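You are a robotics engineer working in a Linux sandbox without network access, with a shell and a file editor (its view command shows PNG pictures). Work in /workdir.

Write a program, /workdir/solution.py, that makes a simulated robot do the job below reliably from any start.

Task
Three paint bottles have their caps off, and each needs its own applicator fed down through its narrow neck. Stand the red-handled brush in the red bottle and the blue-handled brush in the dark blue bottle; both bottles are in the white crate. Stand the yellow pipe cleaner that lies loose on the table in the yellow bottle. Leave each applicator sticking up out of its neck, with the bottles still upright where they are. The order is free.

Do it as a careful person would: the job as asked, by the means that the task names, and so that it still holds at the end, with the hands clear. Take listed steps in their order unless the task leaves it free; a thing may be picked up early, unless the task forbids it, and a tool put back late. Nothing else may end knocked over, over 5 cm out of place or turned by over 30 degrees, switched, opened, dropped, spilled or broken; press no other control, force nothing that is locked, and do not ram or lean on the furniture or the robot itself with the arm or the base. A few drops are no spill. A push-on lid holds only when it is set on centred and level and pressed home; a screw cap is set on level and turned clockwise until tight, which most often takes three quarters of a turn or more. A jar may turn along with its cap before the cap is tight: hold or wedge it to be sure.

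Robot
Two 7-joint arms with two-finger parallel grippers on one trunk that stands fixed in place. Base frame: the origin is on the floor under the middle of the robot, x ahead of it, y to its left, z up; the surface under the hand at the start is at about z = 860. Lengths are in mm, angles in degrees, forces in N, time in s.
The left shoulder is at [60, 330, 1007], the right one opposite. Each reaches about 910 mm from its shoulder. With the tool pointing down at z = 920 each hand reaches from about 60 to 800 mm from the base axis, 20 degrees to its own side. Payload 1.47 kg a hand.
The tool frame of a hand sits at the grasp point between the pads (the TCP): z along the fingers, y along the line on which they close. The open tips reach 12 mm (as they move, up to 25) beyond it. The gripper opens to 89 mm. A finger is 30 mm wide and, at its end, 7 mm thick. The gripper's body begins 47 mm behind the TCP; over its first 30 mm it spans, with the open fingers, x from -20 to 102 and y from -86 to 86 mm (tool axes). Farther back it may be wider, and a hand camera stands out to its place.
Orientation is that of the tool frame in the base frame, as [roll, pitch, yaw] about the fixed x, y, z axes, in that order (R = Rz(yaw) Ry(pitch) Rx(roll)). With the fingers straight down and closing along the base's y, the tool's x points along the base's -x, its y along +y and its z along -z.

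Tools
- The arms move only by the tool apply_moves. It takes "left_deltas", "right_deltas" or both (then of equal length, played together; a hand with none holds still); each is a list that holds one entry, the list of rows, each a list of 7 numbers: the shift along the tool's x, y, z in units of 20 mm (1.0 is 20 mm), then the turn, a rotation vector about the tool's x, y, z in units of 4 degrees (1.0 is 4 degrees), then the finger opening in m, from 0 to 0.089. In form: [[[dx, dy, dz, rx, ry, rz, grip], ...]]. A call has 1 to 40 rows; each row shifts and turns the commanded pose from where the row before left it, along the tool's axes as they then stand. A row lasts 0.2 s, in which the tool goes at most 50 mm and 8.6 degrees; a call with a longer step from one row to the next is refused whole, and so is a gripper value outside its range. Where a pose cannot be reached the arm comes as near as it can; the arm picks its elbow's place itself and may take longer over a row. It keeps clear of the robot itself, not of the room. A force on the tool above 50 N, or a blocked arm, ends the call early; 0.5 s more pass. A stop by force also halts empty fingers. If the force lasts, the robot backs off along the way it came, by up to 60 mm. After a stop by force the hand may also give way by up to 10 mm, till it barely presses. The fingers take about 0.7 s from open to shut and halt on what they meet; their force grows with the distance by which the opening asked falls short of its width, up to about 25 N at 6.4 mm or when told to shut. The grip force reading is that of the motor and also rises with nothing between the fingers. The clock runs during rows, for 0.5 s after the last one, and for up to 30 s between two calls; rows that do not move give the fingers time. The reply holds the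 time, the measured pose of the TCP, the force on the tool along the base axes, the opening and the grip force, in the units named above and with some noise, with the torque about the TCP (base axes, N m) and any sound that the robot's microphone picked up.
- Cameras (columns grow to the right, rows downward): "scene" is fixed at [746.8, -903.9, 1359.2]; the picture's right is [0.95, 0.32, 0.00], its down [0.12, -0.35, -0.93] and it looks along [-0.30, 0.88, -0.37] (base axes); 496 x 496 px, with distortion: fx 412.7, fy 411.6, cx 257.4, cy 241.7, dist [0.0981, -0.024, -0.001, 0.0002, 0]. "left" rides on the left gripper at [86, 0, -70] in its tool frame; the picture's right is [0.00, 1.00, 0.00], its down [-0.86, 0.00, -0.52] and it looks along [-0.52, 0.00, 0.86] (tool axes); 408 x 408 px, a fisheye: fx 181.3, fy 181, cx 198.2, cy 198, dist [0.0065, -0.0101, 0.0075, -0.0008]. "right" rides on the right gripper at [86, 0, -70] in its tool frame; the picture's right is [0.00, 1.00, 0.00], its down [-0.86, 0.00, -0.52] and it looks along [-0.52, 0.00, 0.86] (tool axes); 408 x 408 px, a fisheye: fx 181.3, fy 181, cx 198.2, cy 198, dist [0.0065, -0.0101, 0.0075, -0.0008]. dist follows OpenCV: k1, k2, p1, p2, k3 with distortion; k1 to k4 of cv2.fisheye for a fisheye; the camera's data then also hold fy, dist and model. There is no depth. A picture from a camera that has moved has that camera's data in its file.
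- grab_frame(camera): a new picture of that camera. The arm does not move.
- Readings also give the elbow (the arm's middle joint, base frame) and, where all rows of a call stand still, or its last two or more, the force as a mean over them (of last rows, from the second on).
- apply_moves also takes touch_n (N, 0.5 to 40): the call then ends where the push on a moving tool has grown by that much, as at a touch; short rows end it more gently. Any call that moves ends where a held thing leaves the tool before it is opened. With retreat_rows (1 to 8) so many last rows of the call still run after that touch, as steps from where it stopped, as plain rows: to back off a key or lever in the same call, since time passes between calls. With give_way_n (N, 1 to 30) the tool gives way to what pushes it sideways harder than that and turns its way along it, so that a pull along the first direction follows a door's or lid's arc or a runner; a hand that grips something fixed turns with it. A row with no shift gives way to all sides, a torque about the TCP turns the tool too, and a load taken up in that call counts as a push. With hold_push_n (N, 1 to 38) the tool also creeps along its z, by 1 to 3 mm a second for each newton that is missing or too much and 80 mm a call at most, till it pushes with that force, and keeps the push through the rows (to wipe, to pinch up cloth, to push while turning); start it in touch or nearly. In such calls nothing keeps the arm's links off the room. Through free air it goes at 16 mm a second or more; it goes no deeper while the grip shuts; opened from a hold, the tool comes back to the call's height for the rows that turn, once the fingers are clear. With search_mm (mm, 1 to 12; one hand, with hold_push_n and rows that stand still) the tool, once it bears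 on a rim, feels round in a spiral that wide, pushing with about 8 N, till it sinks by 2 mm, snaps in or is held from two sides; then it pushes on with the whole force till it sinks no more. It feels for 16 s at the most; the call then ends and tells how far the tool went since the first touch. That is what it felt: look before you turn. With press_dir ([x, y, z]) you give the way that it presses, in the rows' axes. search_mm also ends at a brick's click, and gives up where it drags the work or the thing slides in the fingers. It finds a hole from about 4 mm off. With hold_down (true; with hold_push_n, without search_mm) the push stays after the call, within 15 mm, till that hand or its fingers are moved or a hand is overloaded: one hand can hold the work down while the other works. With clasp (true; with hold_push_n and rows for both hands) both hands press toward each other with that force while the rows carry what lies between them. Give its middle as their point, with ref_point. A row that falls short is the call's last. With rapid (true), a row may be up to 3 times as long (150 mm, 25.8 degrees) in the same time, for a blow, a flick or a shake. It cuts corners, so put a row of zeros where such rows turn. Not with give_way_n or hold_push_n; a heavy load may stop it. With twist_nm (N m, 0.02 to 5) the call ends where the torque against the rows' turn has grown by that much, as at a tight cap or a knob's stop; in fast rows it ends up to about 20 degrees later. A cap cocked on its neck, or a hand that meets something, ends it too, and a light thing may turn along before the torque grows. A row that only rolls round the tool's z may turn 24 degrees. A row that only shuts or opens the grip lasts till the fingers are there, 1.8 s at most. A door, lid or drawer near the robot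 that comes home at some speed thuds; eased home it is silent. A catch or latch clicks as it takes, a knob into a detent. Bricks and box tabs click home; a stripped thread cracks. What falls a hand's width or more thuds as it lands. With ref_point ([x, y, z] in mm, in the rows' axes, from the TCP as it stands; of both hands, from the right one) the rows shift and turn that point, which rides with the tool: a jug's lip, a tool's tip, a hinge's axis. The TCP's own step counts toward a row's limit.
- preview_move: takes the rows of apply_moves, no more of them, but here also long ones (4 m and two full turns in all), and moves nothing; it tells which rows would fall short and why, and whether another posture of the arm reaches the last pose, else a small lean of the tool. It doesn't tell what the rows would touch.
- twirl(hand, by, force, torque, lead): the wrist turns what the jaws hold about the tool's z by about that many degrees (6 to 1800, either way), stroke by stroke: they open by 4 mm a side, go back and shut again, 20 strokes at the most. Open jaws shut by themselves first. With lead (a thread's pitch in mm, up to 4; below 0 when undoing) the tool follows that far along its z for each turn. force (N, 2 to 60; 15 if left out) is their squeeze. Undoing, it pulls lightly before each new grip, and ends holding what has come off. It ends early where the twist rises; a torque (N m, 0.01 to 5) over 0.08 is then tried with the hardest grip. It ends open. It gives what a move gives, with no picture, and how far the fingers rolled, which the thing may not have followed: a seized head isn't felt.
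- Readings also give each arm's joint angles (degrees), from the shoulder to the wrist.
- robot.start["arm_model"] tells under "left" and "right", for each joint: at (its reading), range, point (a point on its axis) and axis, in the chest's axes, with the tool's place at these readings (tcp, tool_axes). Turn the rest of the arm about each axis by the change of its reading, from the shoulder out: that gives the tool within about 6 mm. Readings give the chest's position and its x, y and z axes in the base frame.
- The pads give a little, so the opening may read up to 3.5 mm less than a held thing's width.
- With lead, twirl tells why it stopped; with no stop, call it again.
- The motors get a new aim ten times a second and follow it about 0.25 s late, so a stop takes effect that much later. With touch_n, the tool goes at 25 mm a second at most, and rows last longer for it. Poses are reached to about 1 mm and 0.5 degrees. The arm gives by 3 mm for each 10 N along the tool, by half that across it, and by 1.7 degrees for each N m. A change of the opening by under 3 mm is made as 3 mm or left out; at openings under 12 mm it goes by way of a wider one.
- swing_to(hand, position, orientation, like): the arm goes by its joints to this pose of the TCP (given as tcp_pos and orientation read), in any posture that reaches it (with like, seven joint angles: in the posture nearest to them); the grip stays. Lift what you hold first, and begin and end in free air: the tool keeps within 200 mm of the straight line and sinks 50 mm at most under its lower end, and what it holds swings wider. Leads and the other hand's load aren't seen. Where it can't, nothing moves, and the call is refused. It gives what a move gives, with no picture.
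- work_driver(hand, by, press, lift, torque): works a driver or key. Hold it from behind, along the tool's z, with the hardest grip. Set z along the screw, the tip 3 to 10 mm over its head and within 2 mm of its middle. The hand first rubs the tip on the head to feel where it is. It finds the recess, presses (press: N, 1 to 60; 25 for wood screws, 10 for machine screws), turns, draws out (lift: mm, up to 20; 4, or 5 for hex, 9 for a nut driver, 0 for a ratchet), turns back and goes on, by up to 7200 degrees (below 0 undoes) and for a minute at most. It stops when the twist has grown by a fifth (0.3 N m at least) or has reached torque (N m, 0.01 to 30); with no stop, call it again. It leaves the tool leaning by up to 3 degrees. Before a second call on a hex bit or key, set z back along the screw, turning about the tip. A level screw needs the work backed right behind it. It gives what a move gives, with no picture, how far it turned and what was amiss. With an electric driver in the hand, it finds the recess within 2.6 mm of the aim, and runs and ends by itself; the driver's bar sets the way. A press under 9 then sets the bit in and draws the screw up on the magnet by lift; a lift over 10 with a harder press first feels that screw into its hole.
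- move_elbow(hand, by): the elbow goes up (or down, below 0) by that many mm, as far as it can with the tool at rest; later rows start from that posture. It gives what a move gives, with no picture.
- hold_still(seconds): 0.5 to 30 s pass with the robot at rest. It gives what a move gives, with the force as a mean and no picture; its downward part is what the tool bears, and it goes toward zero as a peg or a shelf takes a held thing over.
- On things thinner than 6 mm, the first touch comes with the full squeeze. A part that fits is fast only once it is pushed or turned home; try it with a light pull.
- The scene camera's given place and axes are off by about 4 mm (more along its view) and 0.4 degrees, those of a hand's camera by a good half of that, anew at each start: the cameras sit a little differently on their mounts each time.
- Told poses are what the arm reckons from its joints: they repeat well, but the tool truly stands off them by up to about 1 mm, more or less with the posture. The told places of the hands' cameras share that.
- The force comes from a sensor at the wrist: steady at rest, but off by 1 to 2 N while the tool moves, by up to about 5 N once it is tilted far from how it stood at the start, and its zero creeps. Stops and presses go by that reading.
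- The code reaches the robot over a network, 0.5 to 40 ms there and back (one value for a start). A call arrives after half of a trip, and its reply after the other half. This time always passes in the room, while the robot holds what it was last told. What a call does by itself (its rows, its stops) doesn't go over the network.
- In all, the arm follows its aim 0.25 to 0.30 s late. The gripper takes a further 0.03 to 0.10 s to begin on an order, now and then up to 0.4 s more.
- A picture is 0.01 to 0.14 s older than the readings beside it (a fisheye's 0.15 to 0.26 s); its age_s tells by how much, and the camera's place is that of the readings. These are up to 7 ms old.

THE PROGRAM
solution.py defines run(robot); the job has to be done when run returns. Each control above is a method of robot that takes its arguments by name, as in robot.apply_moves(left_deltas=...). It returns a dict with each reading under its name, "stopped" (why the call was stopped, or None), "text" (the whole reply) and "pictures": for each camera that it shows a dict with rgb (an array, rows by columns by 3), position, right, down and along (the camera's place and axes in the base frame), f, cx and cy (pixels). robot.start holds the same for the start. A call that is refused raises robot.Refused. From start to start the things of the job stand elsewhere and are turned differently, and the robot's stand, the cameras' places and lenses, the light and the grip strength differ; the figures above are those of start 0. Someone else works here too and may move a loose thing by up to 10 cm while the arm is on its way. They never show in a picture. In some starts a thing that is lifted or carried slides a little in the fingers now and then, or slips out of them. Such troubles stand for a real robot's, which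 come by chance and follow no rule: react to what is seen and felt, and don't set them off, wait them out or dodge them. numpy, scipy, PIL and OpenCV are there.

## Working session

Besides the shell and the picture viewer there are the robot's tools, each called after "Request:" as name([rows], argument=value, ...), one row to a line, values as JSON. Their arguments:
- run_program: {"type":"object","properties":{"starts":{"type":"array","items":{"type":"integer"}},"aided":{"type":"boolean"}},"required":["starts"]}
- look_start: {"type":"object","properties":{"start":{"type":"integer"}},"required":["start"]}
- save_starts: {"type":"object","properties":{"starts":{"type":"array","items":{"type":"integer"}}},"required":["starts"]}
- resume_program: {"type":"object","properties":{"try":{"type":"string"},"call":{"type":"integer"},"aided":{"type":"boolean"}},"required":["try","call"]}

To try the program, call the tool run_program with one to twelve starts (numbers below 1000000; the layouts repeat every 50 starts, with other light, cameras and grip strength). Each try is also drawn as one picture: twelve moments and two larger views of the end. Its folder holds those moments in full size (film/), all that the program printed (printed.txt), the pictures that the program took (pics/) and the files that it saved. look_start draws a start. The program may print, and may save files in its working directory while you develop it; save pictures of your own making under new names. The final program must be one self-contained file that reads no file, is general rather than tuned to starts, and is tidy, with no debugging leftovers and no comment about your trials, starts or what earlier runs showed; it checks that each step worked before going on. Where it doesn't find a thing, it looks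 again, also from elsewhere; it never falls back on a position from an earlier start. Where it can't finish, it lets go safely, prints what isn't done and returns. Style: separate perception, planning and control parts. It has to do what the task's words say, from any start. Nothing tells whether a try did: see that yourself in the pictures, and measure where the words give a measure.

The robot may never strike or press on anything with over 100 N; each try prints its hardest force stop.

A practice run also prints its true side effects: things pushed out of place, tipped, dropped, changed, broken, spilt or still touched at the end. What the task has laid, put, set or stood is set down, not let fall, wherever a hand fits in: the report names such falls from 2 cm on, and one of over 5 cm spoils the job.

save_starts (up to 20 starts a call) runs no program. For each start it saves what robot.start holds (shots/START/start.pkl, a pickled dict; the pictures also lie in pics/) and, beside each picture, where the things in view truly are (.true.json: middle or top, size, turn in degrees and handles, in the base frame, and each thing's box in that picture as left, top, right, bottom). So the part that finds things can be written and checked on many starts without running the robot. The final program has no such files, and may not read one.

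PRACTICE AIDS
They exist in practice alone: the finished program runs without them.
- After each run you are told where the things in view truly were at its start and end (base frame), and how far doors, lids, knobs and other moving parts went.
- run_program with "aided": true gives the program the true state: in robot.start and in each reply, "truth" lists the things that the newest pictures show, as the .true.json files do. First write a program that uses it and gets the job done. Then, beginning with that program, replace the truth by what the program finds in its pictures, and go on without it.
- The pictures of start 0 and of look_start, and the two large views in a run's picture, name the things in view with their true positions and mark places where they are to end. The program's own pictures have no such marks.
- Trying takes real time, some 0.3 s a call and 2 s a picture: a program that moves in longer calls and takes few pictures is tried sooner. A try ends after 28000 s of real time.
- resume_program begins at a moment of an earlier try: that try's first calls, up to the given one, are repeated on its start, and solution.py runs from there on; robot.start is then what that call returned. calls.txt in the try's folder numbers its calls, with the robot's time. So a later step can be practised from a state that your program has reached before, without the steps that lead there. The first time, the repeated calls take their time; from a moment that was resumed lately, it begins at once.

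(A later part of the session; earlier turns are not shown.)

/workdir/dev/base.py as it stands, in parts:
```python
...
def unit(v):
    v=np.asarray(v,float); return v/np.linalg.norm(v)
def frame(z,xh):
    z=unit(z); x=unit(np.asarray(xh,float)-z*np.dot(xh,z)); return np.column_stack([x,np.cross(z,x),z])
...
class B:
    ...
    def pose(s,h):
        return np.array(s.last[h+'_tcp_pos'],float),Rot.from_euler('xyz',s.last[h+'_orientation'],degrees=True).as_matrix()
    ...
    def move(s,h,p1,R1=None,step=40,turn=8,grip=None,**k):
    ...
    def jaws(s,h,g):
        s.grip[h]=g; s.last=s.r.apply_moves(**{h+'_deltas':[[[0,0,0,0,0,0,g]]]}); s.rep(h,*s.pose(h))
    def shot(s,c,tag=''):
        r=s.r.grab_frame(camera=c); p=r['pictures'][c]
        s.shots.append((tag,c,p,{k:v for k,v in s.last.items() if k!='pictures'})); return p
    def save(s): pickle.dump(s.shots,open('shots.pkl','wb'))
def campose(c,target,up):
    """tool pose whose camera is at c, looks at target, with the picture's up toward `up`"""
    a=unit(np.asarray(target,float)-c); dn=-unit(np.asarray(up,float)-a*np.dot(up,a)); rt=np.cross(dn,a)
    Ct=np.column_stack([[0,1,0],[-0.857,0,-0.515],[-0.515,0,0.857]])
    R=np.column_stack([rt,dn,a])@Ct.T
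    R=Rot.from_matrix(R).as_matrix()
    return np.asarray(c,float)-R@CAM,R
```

Request:
run_program(starts=[2], aided=true)

```text
start 2: the program ran to its end; ended at 35 s after 39 calls; force stops 0; side effects: none; picture: runs/003_start2/film.png
truly, at the start (base frame, mm): art brush middle [369.0, 37.0, 865.0], turned 18.0 degrees; paint red top [800.0, 87.0, 871.0], turned 180.0 degrees; art brush middle [276.0, 136.0, 865.0], turned 173.0 degrees; paint blue top [848.0, 124.0, 871.0], turned 180.0 degrees; pipe cleaner middle [226.0, -172.0, 855.0], turned 90.0 degrees; paint yellow top [363.0, -183.0, 864.0], turned 62.0 degrees; paint bottle middle [363.0, -183.0, 933.0], turned 62.0 degrees; paint bowl middle [543.0, -153.0, 918.0], turned 180.0 degrees; paint bowl middle [543.0, -153.0, 910.0], turned 180.0 degrees; paint bowl middle [543.0, -153.0, 903.0], turned 180.0 degrees; paint bowl middle [543.0, -153.0, 895.0], turned 180.0 degrees; paint bowl middle [543.0, -153.0, 888.0], turned 180.0 degrees; left snap tab of the clear bead box middle [488.0, -313.0, 890.0], turned to -0.0 degrees (shut 0.0, open 60.0); scribbled scrap middle [474.0, 209.0, 860.0], turned -152.0 degrees; mixing pot middle [500.0, 345.0, 890.0], turned 180.0 degrees; craft feather middle [667.0, -160.0, 931.0], turned 147.0 degrees
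truly, at the end (base frame, mm): art brush middle [369.0, 37.0, 865.0], turned 18.0 degrees; paint red top [800.0, 87.0, 871.0], turned 180.0 degrees; art brush middle [276.0, 136.0, 865.0], turned 173.0 degrees; paint blue top [848.0, 124.0, 871.0], turned 180.0 degrees; pipe cleaner middle [226.0, -172.0, 855.0], turned 90.0 degrees; paint yellow top [363.0, -183.0, 864.0], turned 62.0 degrees; pipe cleaner middle [768.0, -56.0, 947.0], turned -178.0 degrees; pipe cleaner middle [783.0, -59.0, 946.0], turned -168.0 degrees; pipe cleaner middle [763.0, -55.0, 943.0], turned -179.0 degrees; pipe cleaner middle [758.0, -51.0, 942.0], turned 166.0 degrees; pipe cleaner middle [747.0, -33.0, 939.0], turned 162.0 degrees; pipe cleaner middle [777.0, -50.0, 943.0], turned -179.0 degrees; pipe cleaner middle [790.0, -41.0, 946.0], turned 179.0 degrees; pipe cleaner middle [757.0, -47.0, 940.0], turned 166.0 degrees; pipe cleaner middle [775.0, -67.0, 943.0], turned -179.0 degrees; pipe cleaner middle [767.0, -42.0, 940.0], turned 176.0 degrees
truly, parts that move: left snap tab of the clear bead box turns from 0 (shut) to 60 (open) degrees: -0 at the start, -0 to -0 on the way, -0 at the end
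1, 0.0], [0.0001, 1.0, 0.0], [0.0, 0.0, 1.0]]
right t 6.1 to [ 230 -230 1100] err [ 0.   0.2 -0.1] 0.2 q [-35.0, -68.8, 25.6, 133.4, 25.7, 111.0, 74.7] F [0.0, -0.2, 0.1] op 88.8 None []
right t 7.6 to [ 200. -172.  950.] err [ 0.1 -0.4 -0.1] 0.2 q [-22.8, -88.9, 43.3, 156.6, 45.3, 105.6, 83.5] F [-0.2, -0.1, 0.4] op 88.8 None []
right t 8.5 to [ 180. -150.  900.] err [-1.   0.2  0.5] 0.0 q [-15.4, -96.6, 53.0, 161.9, 56.0, 106.9, 89.6] F [0.2, 0.0, 0.5] op 88.8 None []
right t 10.4 to [ 230. -230. 1100.] err [ 1.4 -0.8 -0.4] 0.2 q [-34.1, -68.1, 25.4, 133.5, 25.3, 110.4, 75.3] F [-0.1, 0.0, -0.1] op 88.8 None []
right t 12.2 to [ 230 -250 1100] err [-0.2 -0.3 -0.7] 0.4 q [19.0, -56.0, 2.9, 136.6, 2.5, 99.6, 20.6] F [-0.2, -0.2, 0.1] op 88.8 None []
right t 13.7 to [ 130. -172.  960.] err [0.7 1.2 0. ] 0.5 q [28.6, -75.0, 24.8, 162.2, 23.7, 91.3, 35.9] F [-0.2, 0.5, 0.2] op 88.8 None []
right t 15.6 to [ 230. -250. 1150.] err [ 0.2 -1.9  0.2] 0.4 q [18.6, -51.9, 2.5, 126.1, 2.1, 105.8, 20.8] F [-0.2, 0.0, 0.3] op 88.8 None []
left t 19.5 to [ 712.  132. 1141.] err [-0.1 -0.5  0.3] 0.3 q [69.7, 13.1, -55.4, 108.0, 2.9, 7.2, 20.5] F [0.8, 0.4, -0.1] op 88.8 None []
left t 20.6 to [ 748.  116. 1080.] err [ 0.4  0.3 -0.6] 0.2 q [55.5, 23.7, -41.6, 102.1, 11.2, 5.4, 15.4] F [0.7, 0.1, 0.1] op 88.8 None []
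left t 21.6 to [ 793.  107. 1069.] err [-0.1 -0.4  0.2] 0.2 q [47.1, 34.9, -37.8, 81.2, 12.1, 24.0, 14.7] F [0.8, 0.0, 0.6] op 88.8 None []
left t 23.8 to [ 600.  150. 1250.] err [-0.2  0.2  0.9] 0.2 q [66.9, -24.2, -45.6, 119.8, -71.4, 12.6, 56.7] F [1.1, 0.4, -0.5] op 88.8 None []
right t 27.1 to [ 746.  -40. 1095.] err [ 0.5 -0.2 -0.5] 0.3 q [1.4, 29.0, 14.1, 86.8, 94.9, 47.0, -116.5] F [0.8, -0.3, 0.4] op 88.8 None []
left t 28.6 to [ 600.  150. 1200.] err [ 0.4 -0.1  0.5] 0.2 q [57.3, -18.7, -29.5, 128.1, -128.9, 38.4, 125.6] F [1.4, 0.2, -0.8] op 88.8 None []
refused it found no way there; nothing moved
left t 30.0 to [ 600.  150. 1199.] err [0. 0. 0.] 0.0 q [57.3, -18.7, -29.5, 128.2, -129.1, 38.5, 125.8] F [1.2, 0.4, -0.6] op 0.0 None []
left t 33.0 to [ 600.  150. 1200.] err [ 0.1 -0.3  0. ] 0.4 q [45.8, -17.0, -19.9, 127.7, -129.8, 35.4, 38.9] F [1.3, 0.2, -0.9] op 0.0 None []
left t 33.9 to [ 600.  150. 1200.] err [0. 0. 0.] 0.0 q [45.9, -17.0, -19.9, 127.7, -130.0, 35.6, 39.6] F [1.2, 0.3, -0.9] op 30.0 None []
left t 35.1 to [ 600.  150. 1200.] err [0. 0. 0.] 0.0 q [45.9, -17.0, -19.9, 127.7, -130.0, 35.6, 39.6] F [1.3, 0.3, -0.8] op 88.4 None []
```

```bash
cd /workdir; ls runs/003_start2 runs/003_start2/pics; head -c 5500 runs/003_start2/printed.txt; head -8 runs/003_start2/calls.txt; cat > dev/show.py <<'E'
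import sys,pickle,cv2,numpy as np
# show.py pkl out scale cols tags...
S=pickle.load(open(sys.argv[1],'rb')); out=sys.argv[2]; sc=float(sys.argv[3]); cols=int(sys.argv[4]); ims=[]
for t in sys.argv[5:]:
    crop=None
    if ':' in t: t,c=t.split(':'); crop=[int(x) for x in c.split(',')]
    s=S[int(t)] if t.isdigit() else [x for x in S if x[0]==t][0]
    im=s[2]['rgb'][:,:,::-1]
    if crop: im=im[crop[1]:crop[3],crop[0]:crop[2]]
    im=cv2.resize(im,None,fx=sc,fy=sc,interpolation=cv2.INTER_CUBIC); cv2.putText(im,t,(3,14),0,0.55,(0,255,0),1); ims.append(im)
h=max(i.shape[0] for i in ims); w=max(i.shape[1] for i in ims); rows=(len(ims)+cols-1)//cols
c=np.zeros((rows*h,cols*w,3),np.uint8)
for k,i in enumerate(ims): c[k//cols*h:k//cols*h+i.shape[0],k%cols*w:k%cols*w+i.shape[1]]=i
cv2.imwrite(out,c)
E
python3 dev/show.py runs/003_start2/shots.pkl v/a.png 1.6 3 pc1 pc2 pc3 cr1 cr2 cr3 cr4 g3 g6
```

```text
runs/003_start2:
calls.txt
film
film.png
pics
printed.txt
shots.pkl
solution.py

runs/003_start2/pics:
000_left.json
000_left.png
000_right.json
000_right.png
000_scene.json
000_scene.png
003_left.json
003_left.png
008_right.json
008_right.png
010_right.json
010_right.png
015_right.json
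015_right.png
019_left.json
019_left.png
020_scene.json
020_scene.png
022_left.json
022_left.png
024_left.json
024_left.png
028_right.json
028_right.png
029_scene.json
029_scene.png
032_right.json
032_right.png
034_right.json
034_right.png
035_left.json
035_left.png
038_right.json
038_right.png
040_right.json
040_right.png
041_left.json
041_left.png
043_right.json
043_right.png
044_scene.json
044_scene.png
{'stopped': None, 'text': 'left hand would fall short: row 1 (row 1: the arm is stretched; short by 324.0 mm and 0.0 degrees; no clear posture reaches the last pose from here)', 'left hand would fall short': 'row 1 (row 1: the arm is stretched; short by 324.0 mm and 0.0 degrees; no clear posture reaches the last pose from here)', 'truth': [{'name': 'art brush', 'centre': [369.0, 37.0, 865.0], 'size': [225.0, 9.0, 10.0], 'yaw': 18.0, 'tilt': 0, 'foot_top_z': [860.0, 870.0]}, {'name': 'paint red', 'top': [800.0, 87.0, 871.0], 'size': [34.0, 34.0], 'yaw': 180.0}, {'name': 'art brush', 'centre': [276.0, 136.0, 865.0], 'size': [225.0, 9.0, 10.0], 'yaw': 173.0, 'tilt': 0, 'foot_top_z': [860.0, 870.0]}, {'name': 'paint blue', 'top': [848.0, 124.0, 871.0], 'size': [34.0, 34.0], 'yaw': 180.0}, {'name': 'pipe cleaner', 'centre': [226.0, -172.0, 855.0], 'size': [10.0, 24.0, 167.0], 'yaw': 90.0, 'tilt': 90, 'foot_top_z': [842.0, 867.0]}, {'name': 'paint yellow', 'top': [363.0, -183.0, 864.0], 'size': [34.0, 34.0], 'yaw': 62.0}, {'name': 'paint bottle', 'centre': [363.0, -183.0, 933.0], 'size': [52.0, 52.0, 146.0], 'yaw': 62.0, 'tilt': 0, 'foot_top_z': [860.0, 1006.0]}, {'name': 'paint bowl', 'centre': [543.0, -153.0, 918.0], 'size': [90.0, 90.0, 56.0], 'yaw': 180.0, 'tilt': 0, 'foot_top_z': [890.0, 946.0]}, {'name': 'paint bowl', 'centre': [543.0, -153.0, 910.0], 'size': [90.0, 90.0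, 56.0], 'yaw': 180.0, 'tilt': 0, 'foot_top_z': [882.0, 938.0]}, {'name': 'paint bowl', 'centre': [543.0, -153.0, 903.0], 'size': [90.0, 90.0, 56.0], 'yaw': 180.0, 'tilt': 0, 'foot_top_z': [875.0, 931.0]}, {'name': 'paint bowl', 'centre': [543.0, -153.0, 895.0], 'size': [90.0, 90.0, 56.0], 'yaw': 180.0, 'tilt': 0, 'foot_top_z': [867.0, 923.0]}, {'name': 'paint bowl', 'centre': [543.0, -153.0, 888.0], 'size': [90.0, 90.0, 56.0], 'yaw': 180.0, 'tilt': 0, 'foot_top_z': [860.0, 916.0]}, {'name': 'left snap tab of the clear bead box', 'centre': [488.0, -313.0, 890.0], 'handles': [[479.0, -313.0, 896.0]], 'moves': 'turns', 'axis': [-0.03, 1.0, 0.0], 'pivot': [492.0, -313.0, 892.0], 'now': -0.0, 'shut_open': [0.0, 60.0]}, {'name': 'scribbled scrap', 'centre': [474.0, 209.0, 860.0], 'size': [83.0, 52.0, 1.0], 'yaw': -152.0, 'tilt': 0, 'foot_top_z': [860.0, 861.0]}, {'name': 'mixing pot', 'centre': [500.0, 345.0, 890.0], 'size': [68.0, 66.0, 60.0], 'yaw': 180.0, 'tilt': 0, 'foot_top_z': [860.0, 920.0]}, {'name': 'craft feather', 'centre': [667.0, -160.0, 931.0], 'size': [23.0, 3.0, 132.0], 'yaw': 147.0, 'tilt': 11, 'foot_top_z': [866.0, 996.0]}]}
every row is in reach
{'stopped': None, 'text': 'taken', 'taken': '', 'truth': [{'name': 'art brush', 'centre': [369.0, 37.0, 865.0], 'size': [225.0, 9.0, 10.0], 'yaw': 18.0, 'tilt': 0, 'foot_top_z': [860.0, 870.0]}, {'name': 'paint red', 'top': [800.0, 87.0, 871.0], 'size': [34.0, 34.0], 'yaw': 180.0}, {'name': 'art brush', 'centre': [276.0, 136.0, 865.0], 'size': [225.0, 9.0, 10.0], 'yaw': 173.0, 'tilt': 0, 'foot_top_z': [860.0, 870.0]}, {'name': 'paint blue', 'top': [848.0, 124.0, 871.0], 'size': [34.0, 34.0], 'yaw': 180.0}, {'name': 'pipe cleaner', 'centre': [226.0, -172.0, 855.0], 'size': [10.0, 24.0, 167.0], 'yaw': 90.0, 'tilt': 90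, 'foot_top_z': [842.0, 867.0]}, {'name': 'paint yellow', 'top': [363.0, -183.0, 864.0], 'size': [34.0, 34.0], 'yaw': 62.0}, {'name': 'paint bottle', 'centre': [363.0, -183.0, 933.0], 'size': [52.0, 52.0, 146.0], 'yaw': 62.0, 'tilt': 0, 'foot_top_z': [860.0, 1006.0]}, {'name': 'paint bowl', 'centre': [543.0, -153.0, 918.0], 'size': [90.0, 90.0, 56.0], 'yaw': 180.0, 'tilt': 0, 'foot_top_z': [890.0, 946.0]}, {'name': 'paint bowl', 'centre': [543.0, -153.0, 910.0], 'size': [90.0, 90.0, 56.0], 'yaw': 180.0, 'tilt': 0, 'foot_top_z': [882.0, 938.0]}, {'name': 'paint bowl', 'centre': [543.0, -153.0, 903.0], 'size': [90.0, 90.0, 56.0], 'yaw': 180.0, 'tilt': 0, 'foot_top_z': [875.0, 931.0]}, {'name': 'paint bowl', 'centre': [543.0, -153.0, 895.0], 'size': [90.0, 90.0, 56.0], 'yaw': 180.0, 'tilt': 0, 'foot_top_z': [867.0, 923.0]}, {'name': 'paint bowl', 'centre': [543.0, -153.0, 888.0], 'size': [90.0, 90.0, 56.0], 'yaw': 180.0, 'tilt': 0, 'foot_top_z': [860.0, 916.0]}, {'name': 'left snap tab of the clear bead box', 'centre': [488.0, -313.0, 890.0], 'handles': [[479.0, -313.0, 896.0]], 'moves': 'turns', 'axis': [-0.03, 1.0, 0.0], 'pivot': [492.0, -313.0, 892.0], 'now': -0.0, 'shut_open': [0.0, 60.0]}, {'name': 'scribbled scrap', 'centre': [474.0, 209.0, 860.0], 'size': [83.0, 52.0, 1.0], 'yaw': -152.0, 'tilt': 0, 'foot_top_z': [860.0, 861.0]}, {'name': 'mixing pot', 'centre': [500.0, 345.0, 890.0], 'size': [68.0, 66.0, 60.0], 'yaw': 180.0, 'tilt': 0, 'foot_top_z': [860.0, 920.0]}, {'name': 'craft feather', 'centre': [667.0, -160.0, 931.0], 'size': [23.0, 3.0, 132.0], 'yaw': 147.0, 'tilt': 11, 'foot_top_z': [866.0, 996.0]}]}
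right t 1.3 to [ 260. -172. 1100.] err [ 0.1  0.2 -0.4] 0.1 q [57.2, -44.2, -11.3, 130.8, -7.9, 92.7, -131.3] F [-0.3, -0.2, 0.4] op 88.8 None []
time: 1.3
left_tcp_pos: [363.2, 147.8, 1135.5]
left_orientation: [-180.0, 0.0, -179.9]
left_ft_force: [0.0, 0.1, 0.1]
left_wrist_torque: [-0.01, -0.02, -0.01]
left_opening: 88.8
left_grip_force: 0.1
left_joint angles: [62.8, -25.1, -23.3, 111.1, -9.6, 92.2, -138.8]
left_elbow: [41.8, 411.1, 1292.8]
right_tcp_pos: [260.1, -171.8, 1099.6]
right_orientation: [180.0, 0.1, 179.9]
right_ft_force: [-0.3, -0.2, 0.4]
right_wrist_torque: [0.02, -0.05, 0.0]
right_opening: 88.8
right_grip_force: 0.1
right_joint angles: [57.21 0.0 s preview_move
2 0.0 s preview_move
3 0.1 s grab_frame
4 1.3 s apply_moves
5 6.1 s swing_to
6 7.6 s apply_moves
7 7.6 s grab_frame
8 8.5 s apply_moves
```

View /workdir/v/a.png

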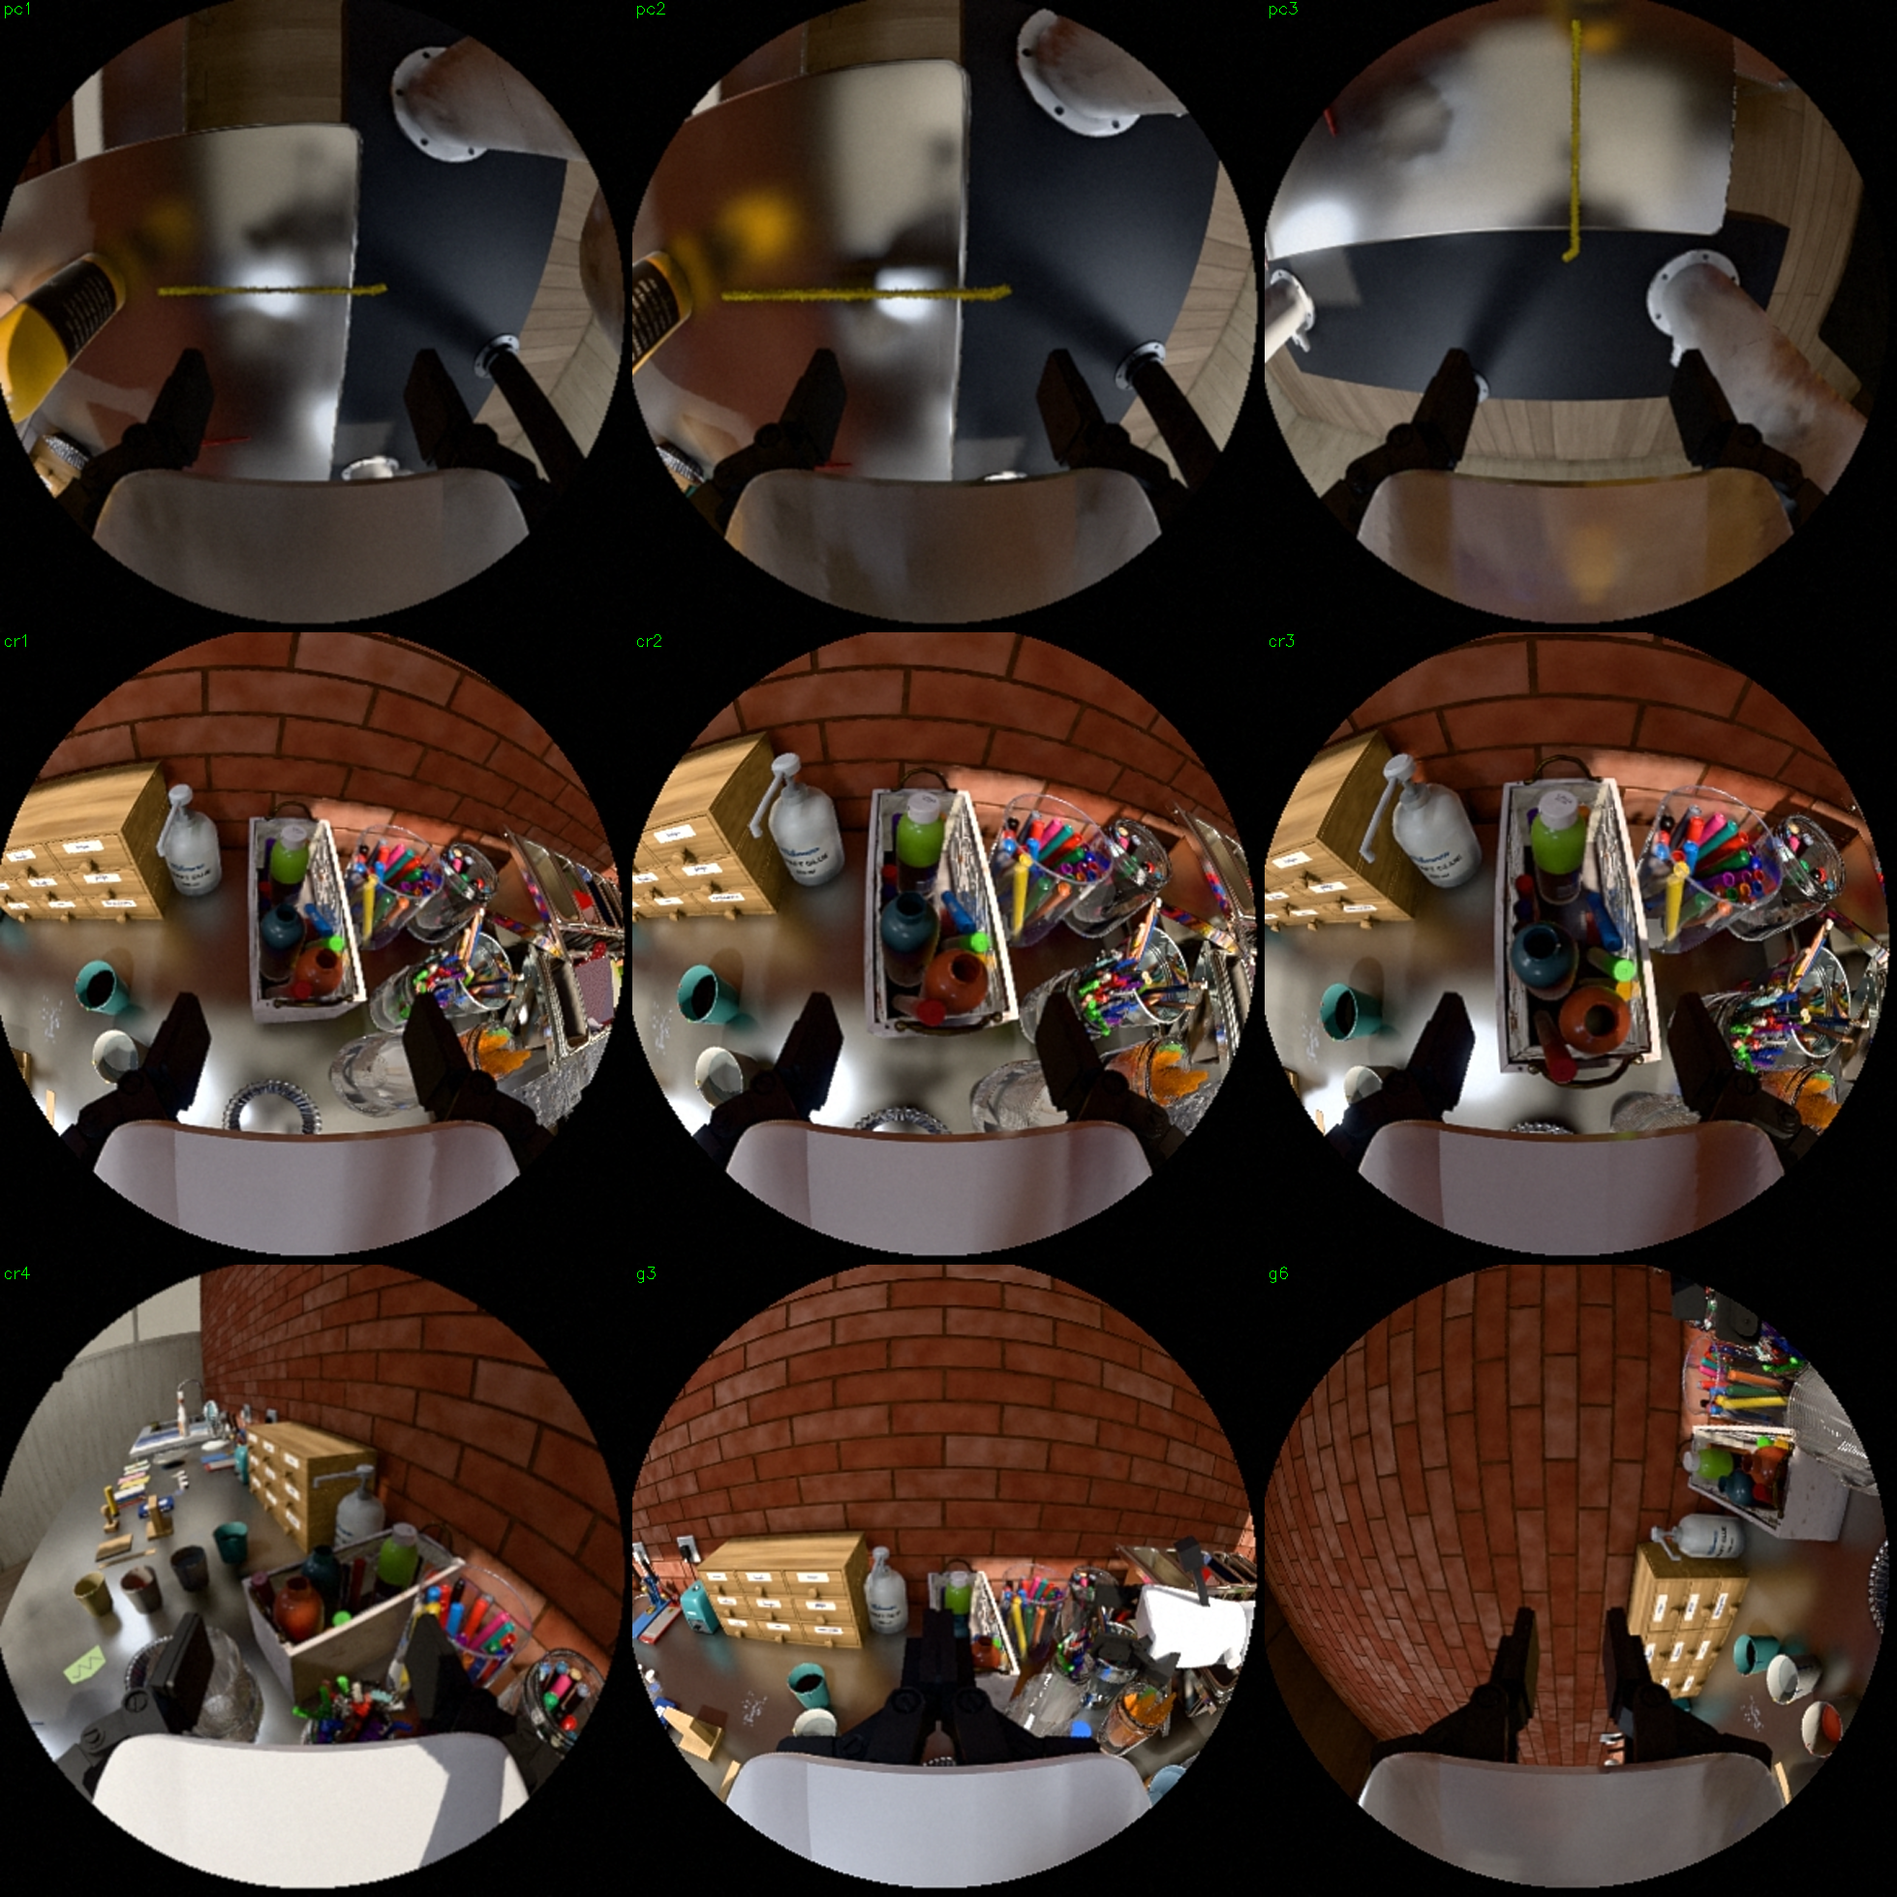

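```bash
cd /workdir; python3 dev/show.py runs/003_start2/shots.pkl v/a.png 5 3 cr1:130,110,260,260 cr2:130,130,260,270 cr3:130,150,260,300 pc2:160,140,290,240 pc3:140,100,270,200 cr4:140,150,280,270; python3 - <<'E'
import pickle
S=pickle.load(open('runs/003_start2/shots.pkl','rb'))
for i,s in enumerate(S): print(i,s[0],s[1])
E
python3 dev/show.py runs/003_start2/shots.pkl v/b.png 2.0 2 4:100,0,496,330 8:0,0,396,330 16:0,0,396,330 g1
```

```text
0 pc1 right
1 pc2 right
2 pc3 right
3 cr1 left
4  scene
5 cr2 left
6 cr3 left
7 cr4 right
8  scene
9 g1 right
10 g2 right
11 g3 left
12 g4 right
13 g5 right
14 g6 left
15 g7 right
16  scene
```

View /workdir/v/a.png

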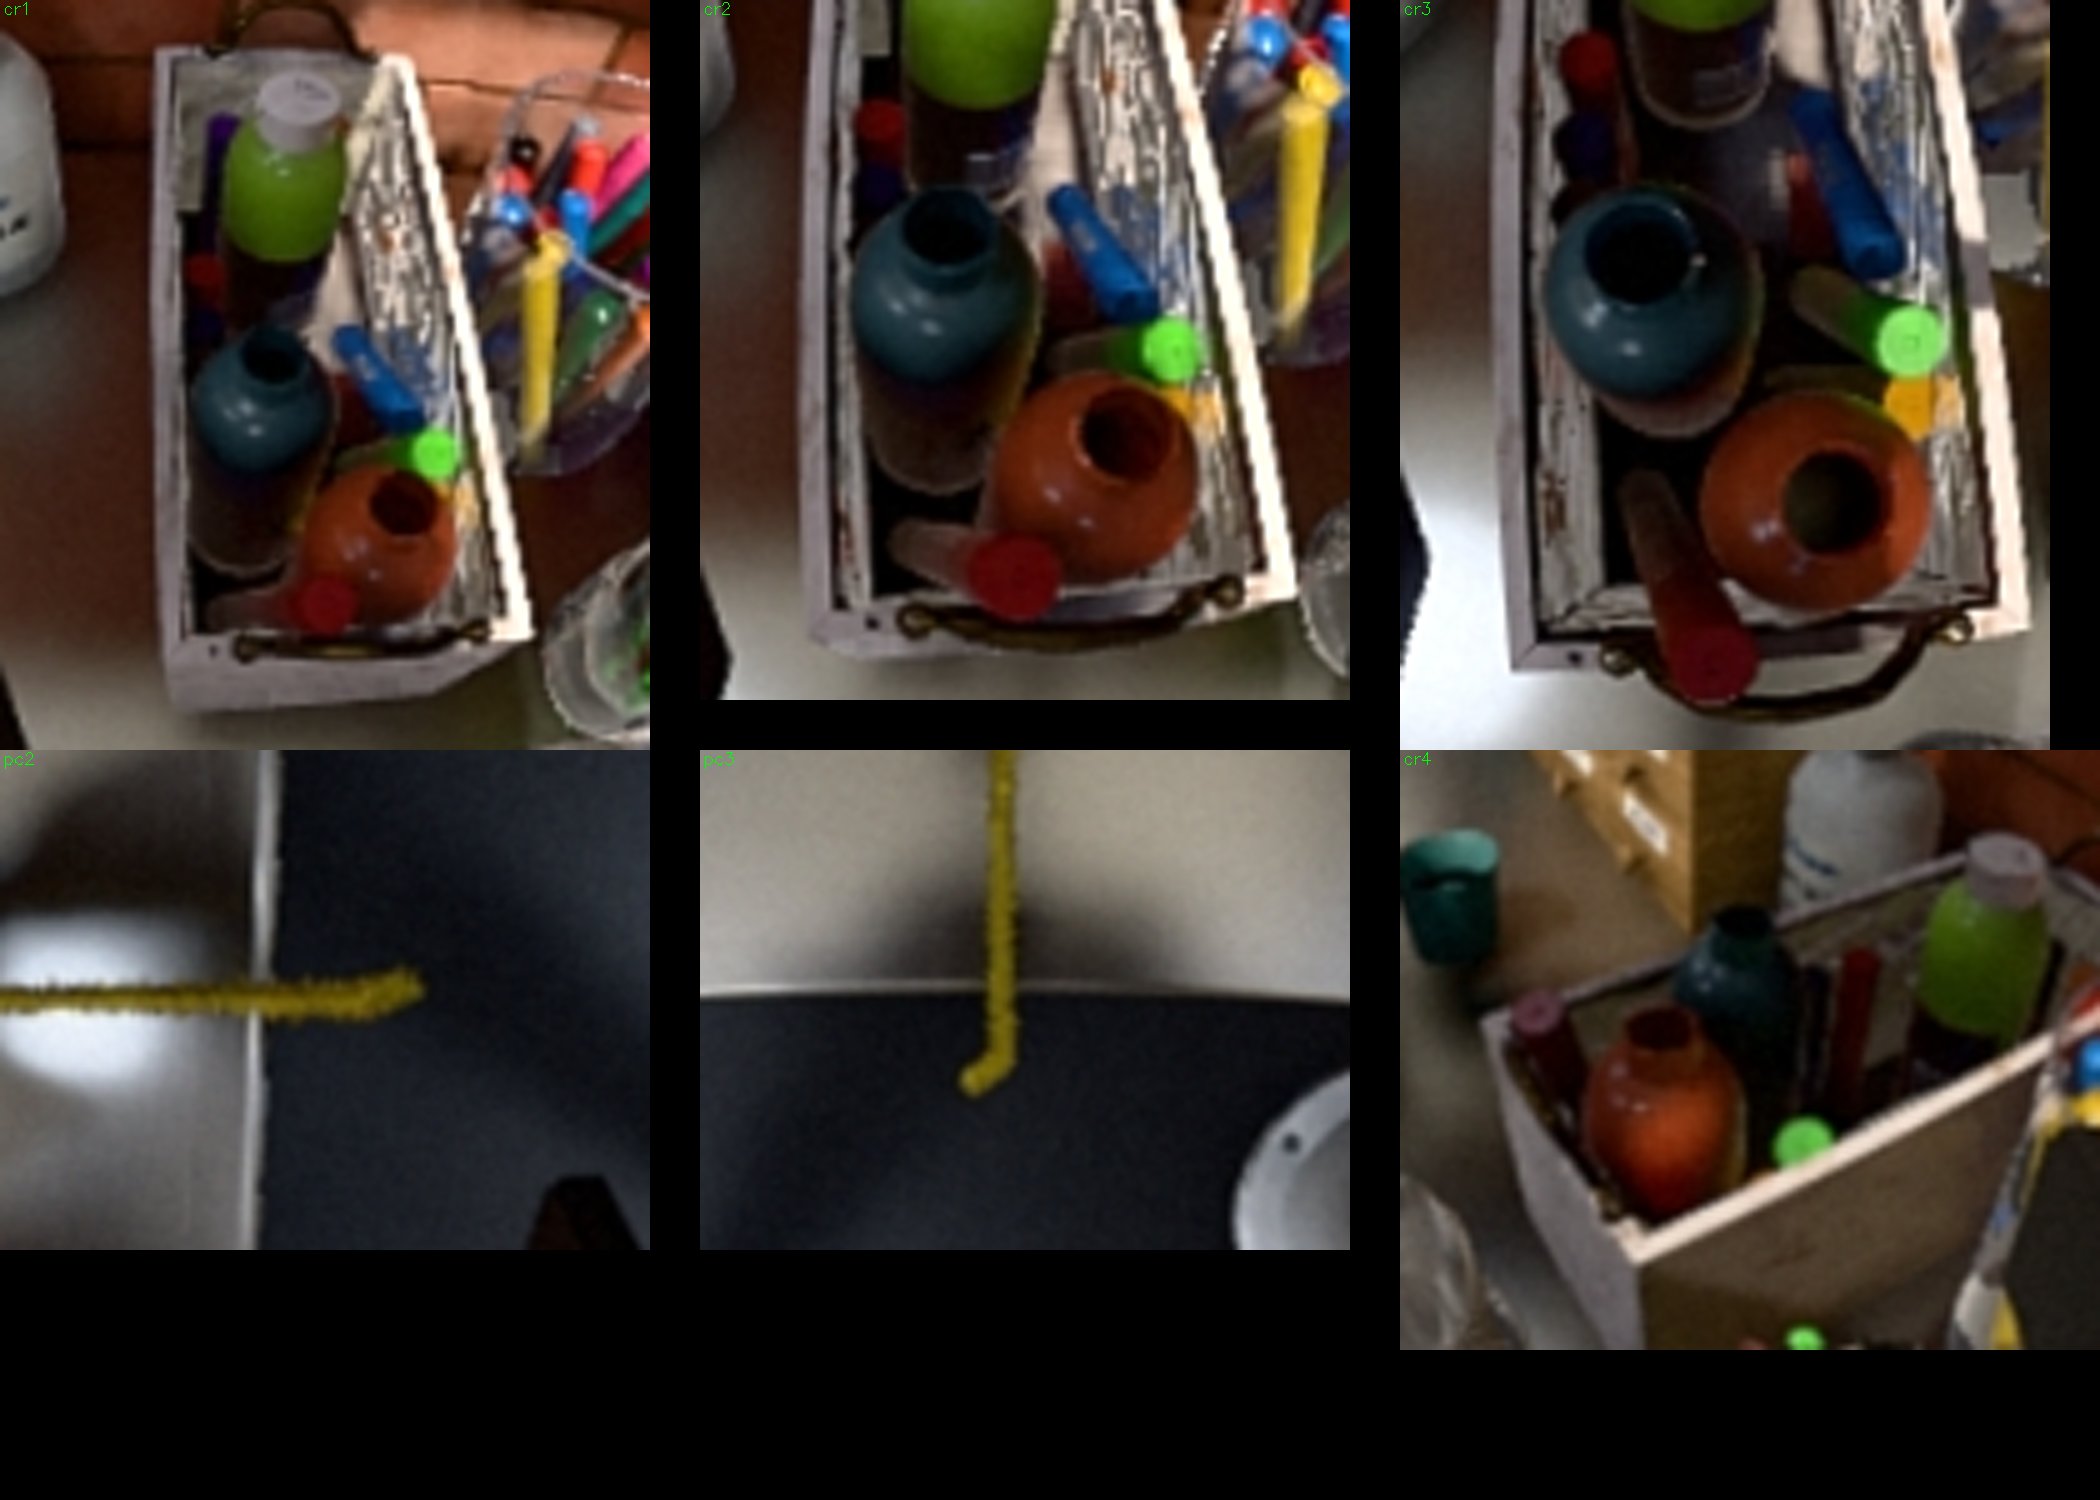

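View /workdir/v/b.png

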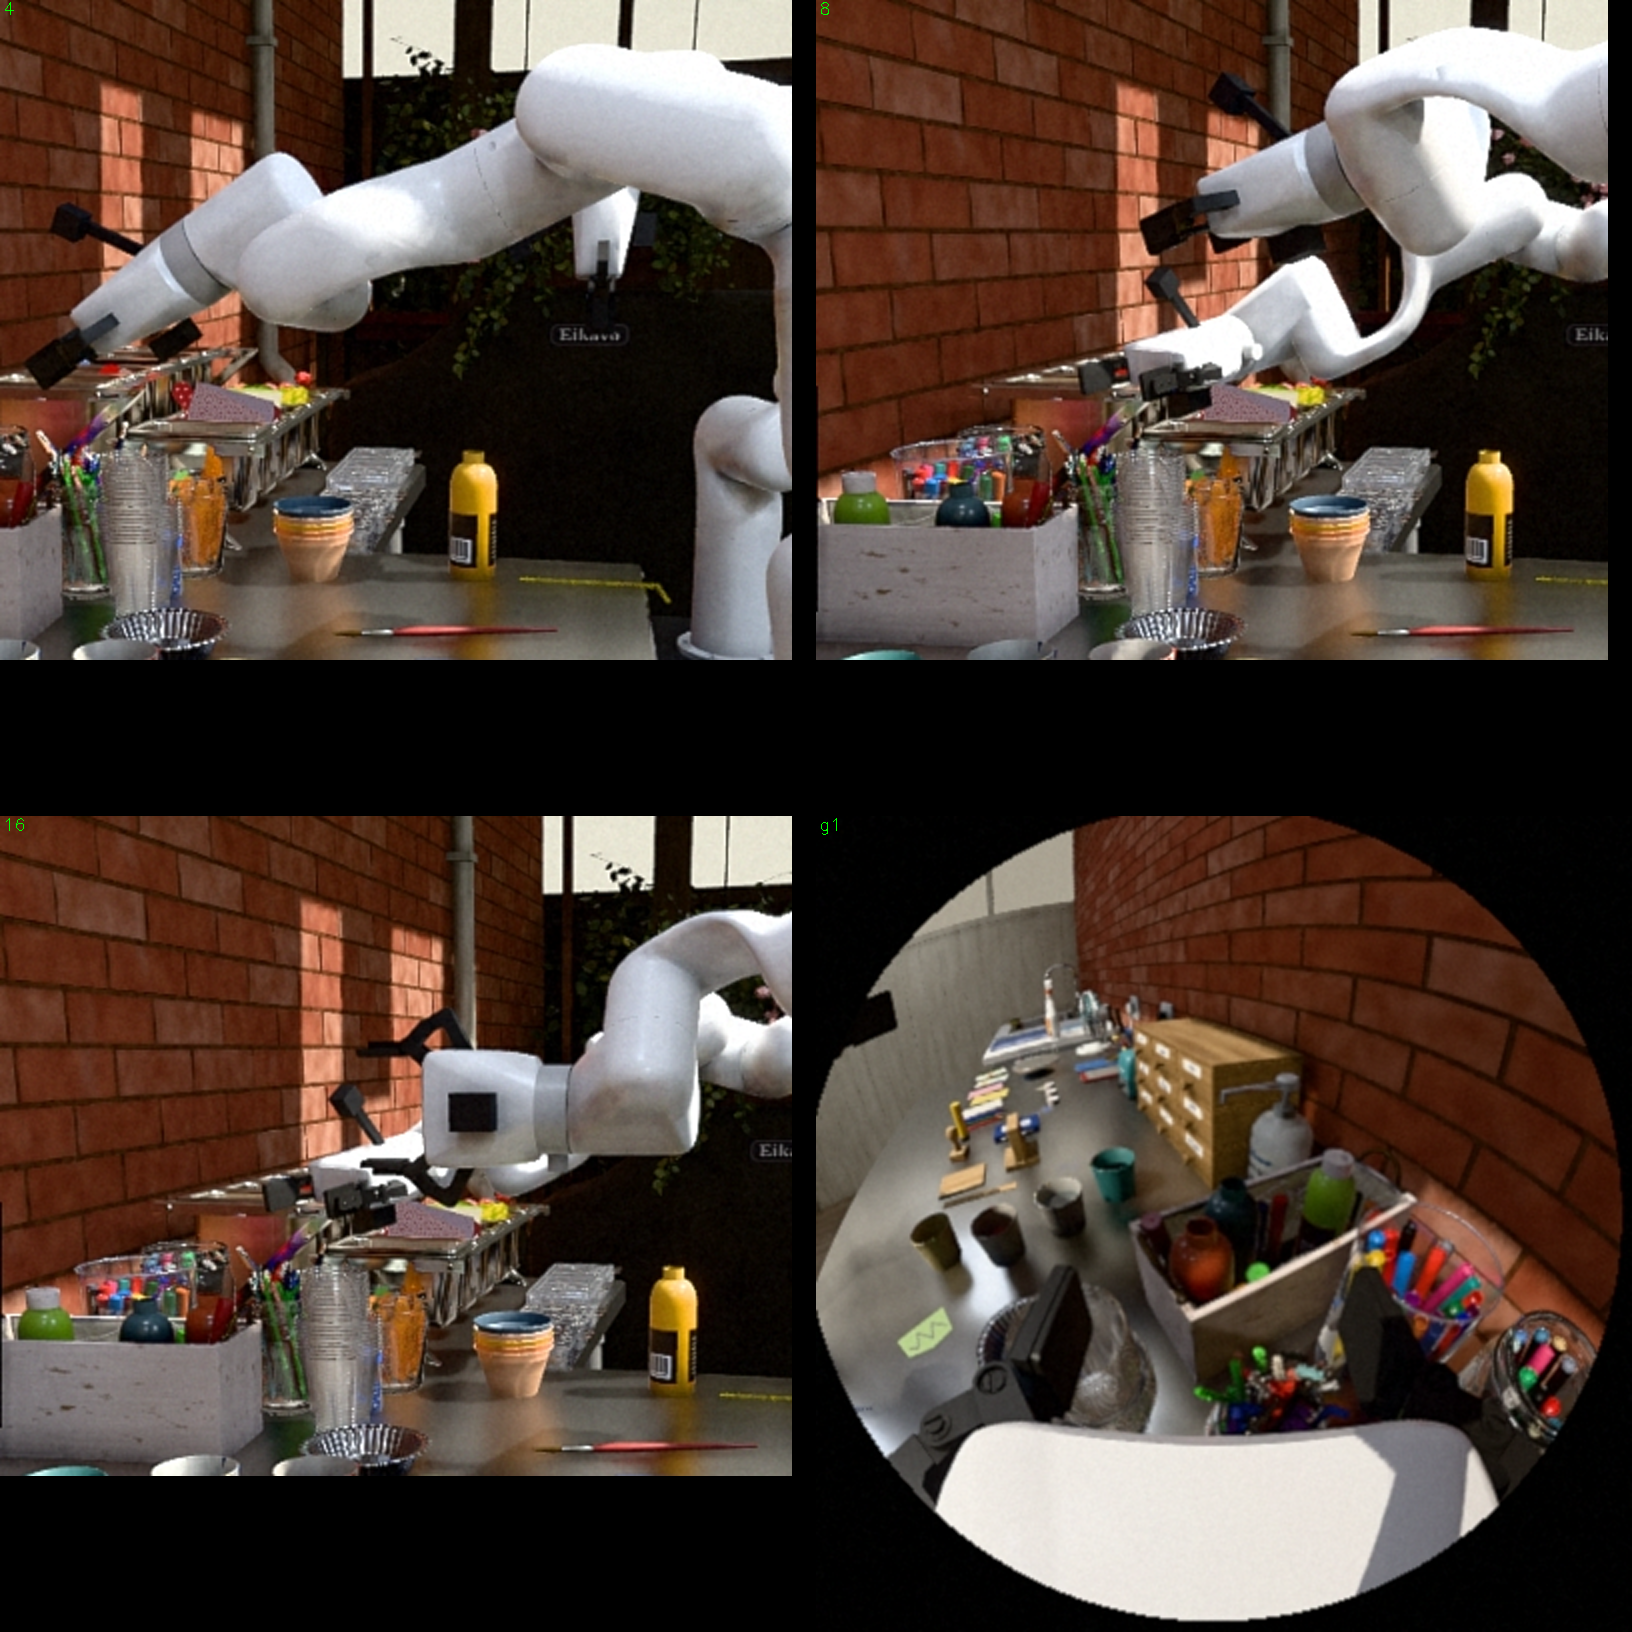

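```bash
cd /workdir; cat >> dev/base.py <<'E'
def project(pic,P):
    P=np.atleast_2d(P)-pic['position']; x=P@pic['right']; y=P@pic['down']; z=P@pic['along']
    k=pic['dist']
    if pic['model']=='fisheye':
        r=np.hypot(x,y)+1e-9; t=np.arctan2(r,z); t2=t*t; s=t*(1+t2*(k[0]+t2*(k[1]+t2*(k[2]+t2*k[3]))))/r
        return np.stack([pic['f']*x*s+pic['cx'],pic['fy']*y*s+pic['cy']],-1)
    x=x/z;y=y/z;r2=x*x+y*y;s=1+r2*(k[0]+r2*(k[1]+r2*k[4]))
    return np.stack([pic['f']*(x*s+2*k[2]*x*y+k[3]*(r2+2*x*x))+pic['cx'],pic['fy']*(y*s+k[2]*(r2+2*y*y)+2*k[3]*x*y)+pic['cy']],-1)
class Kin:
    def __init__(s,start,h):
        m=start['arm_model'][h]; c=np.array(start['chest position'])
        s.q0=np.array(m['at']); s.pt=np.array(m['point'])+c; s.ax=np.array([unit(a) for a in m['axis']]); s.rng=np.array(m['range'])
        s.tcp=np.array(m['tcp'])+c; s.R=np.array(m['tool_axes']).T
    def fk(s,q):
        R=np.eye(3); t=np.zeros(3); pts=[];axs=[]
        for i in range(7):
            pts.append(R@s.pt[i]+t); axs.append(R@s.ax[i])
            Ri=Rot.from_rotvec(s.ax[i]*np.radians(q[i]-s.q0[i])).as_matrix()
            t=t+R@(s.pt[i]-Ri@s.pt[i]); R=R@Ri
        return R@s.tcp+t,R@s.R,np.array(pts),np.array(axs)
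    def ik(s,p,R,q,it=60):
        q=np.array(q,float)
        for _ in range(it):
            pc,Rc,pts,axs=s.fk(q)
            e=np.r_[p-pc,200*Rot.from_matrix(R@Rc.T).as_rotvec()]
            if np.linalg.norm(e)<0.2: break
            J=np.vstack([np.cross(axs,pc-pts).T,200*axs.T])
            e2=e*min(1,60/np.linalg.norm(e))
            q=np.clip(q+np.degrees(J.T@np.linalg.solve(J@J.T+100*np.eye(6),e2)),s.rng[:,0],s.rng[:,1])
        return q,np.linalg.norm(e)
E
cat dev/base.py > solution.py; cat >> solution.py <<'E'
def run(robot):
    b=B(robot)
    # left: camera outward, then leaning to the left
    p,R=b.pose('left')
    b.move('right',[330,-330,1200])
    b.move('left',[420,150,1180],frame([0,0,-1],[0,1,0]))
    b.move('left',[420,150,1180],frame([0,0,-1],[1,0,0]))
    b.move('right',[330,-300,1200],frame([0,0,-1],[0,-1,0]))
    b.move('right',[380,-250,1200],frame([0,0,-1],[1,0,0]))
    b.move('left',[450,180,1100],frame([0,0,-1],[1,0,0]))
    p,R=campose(np.array([450,-100,1190.]),[450,180,1180],[0,0,1]); b.move('right',[450,-100,1150],frame([0,1,-0.6],[1,0,0]));  b.move('right',p,R); b.shot('right','g1')
    b.jaws('left',0.0); b.shot('right','g2'); b.shot('left','l0')
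    b.move('left',[450,180,1100],frame([0,0,-1],[0,1,0])); b.shot('right','g3')
    b.jaws('left',0.030); b.shot('right','g4'); b.shot('left','l30'); b.jaws('left',0.089); b.shot('right','g5')
    b.jaws('left',0.006); b.shot('left','l6')
    b.move('left',[450,180,1100],frame([0,0,-1],[1,0,0]))
    b.move('left',[450,180,1200],frame([1,0,-0.3],[0,0,1])); b.shot('right','g6'); b.shot('scene','s1')
    b.move('left',[450,180,1100],frame([0,0,-1],[1,0,0]))
    # finger tips on the table
    for g in (0.0,0.020,0.040):
        b.jaws('left',g); b.move('left',[400,230,900]); b.move('left',[400,230,860],step=1.5,touch_n=3); print(b.last['left_tcp_pos'],b.last['left_ft_force'])
        r=robot.hold_still(seconds=0.5); b.last=r; print(r['left_tcp_pos'],r['left_ft_force']); b.move('left',[400,230,900])
    b.move('left',[400,230,1100])
    for rows in ([[0,0,0,0,0,20,0.04]],[[0,0,0,0,0,40,0.04]],[[0,0,0,0,0,-20,0.04]]*2,[[0,-20,0,0,0,0,0.04]]):
        print(robot.preview_move(left_deltas=[rows])['text'])
    b.save()
E
```

```text
(no output)
```

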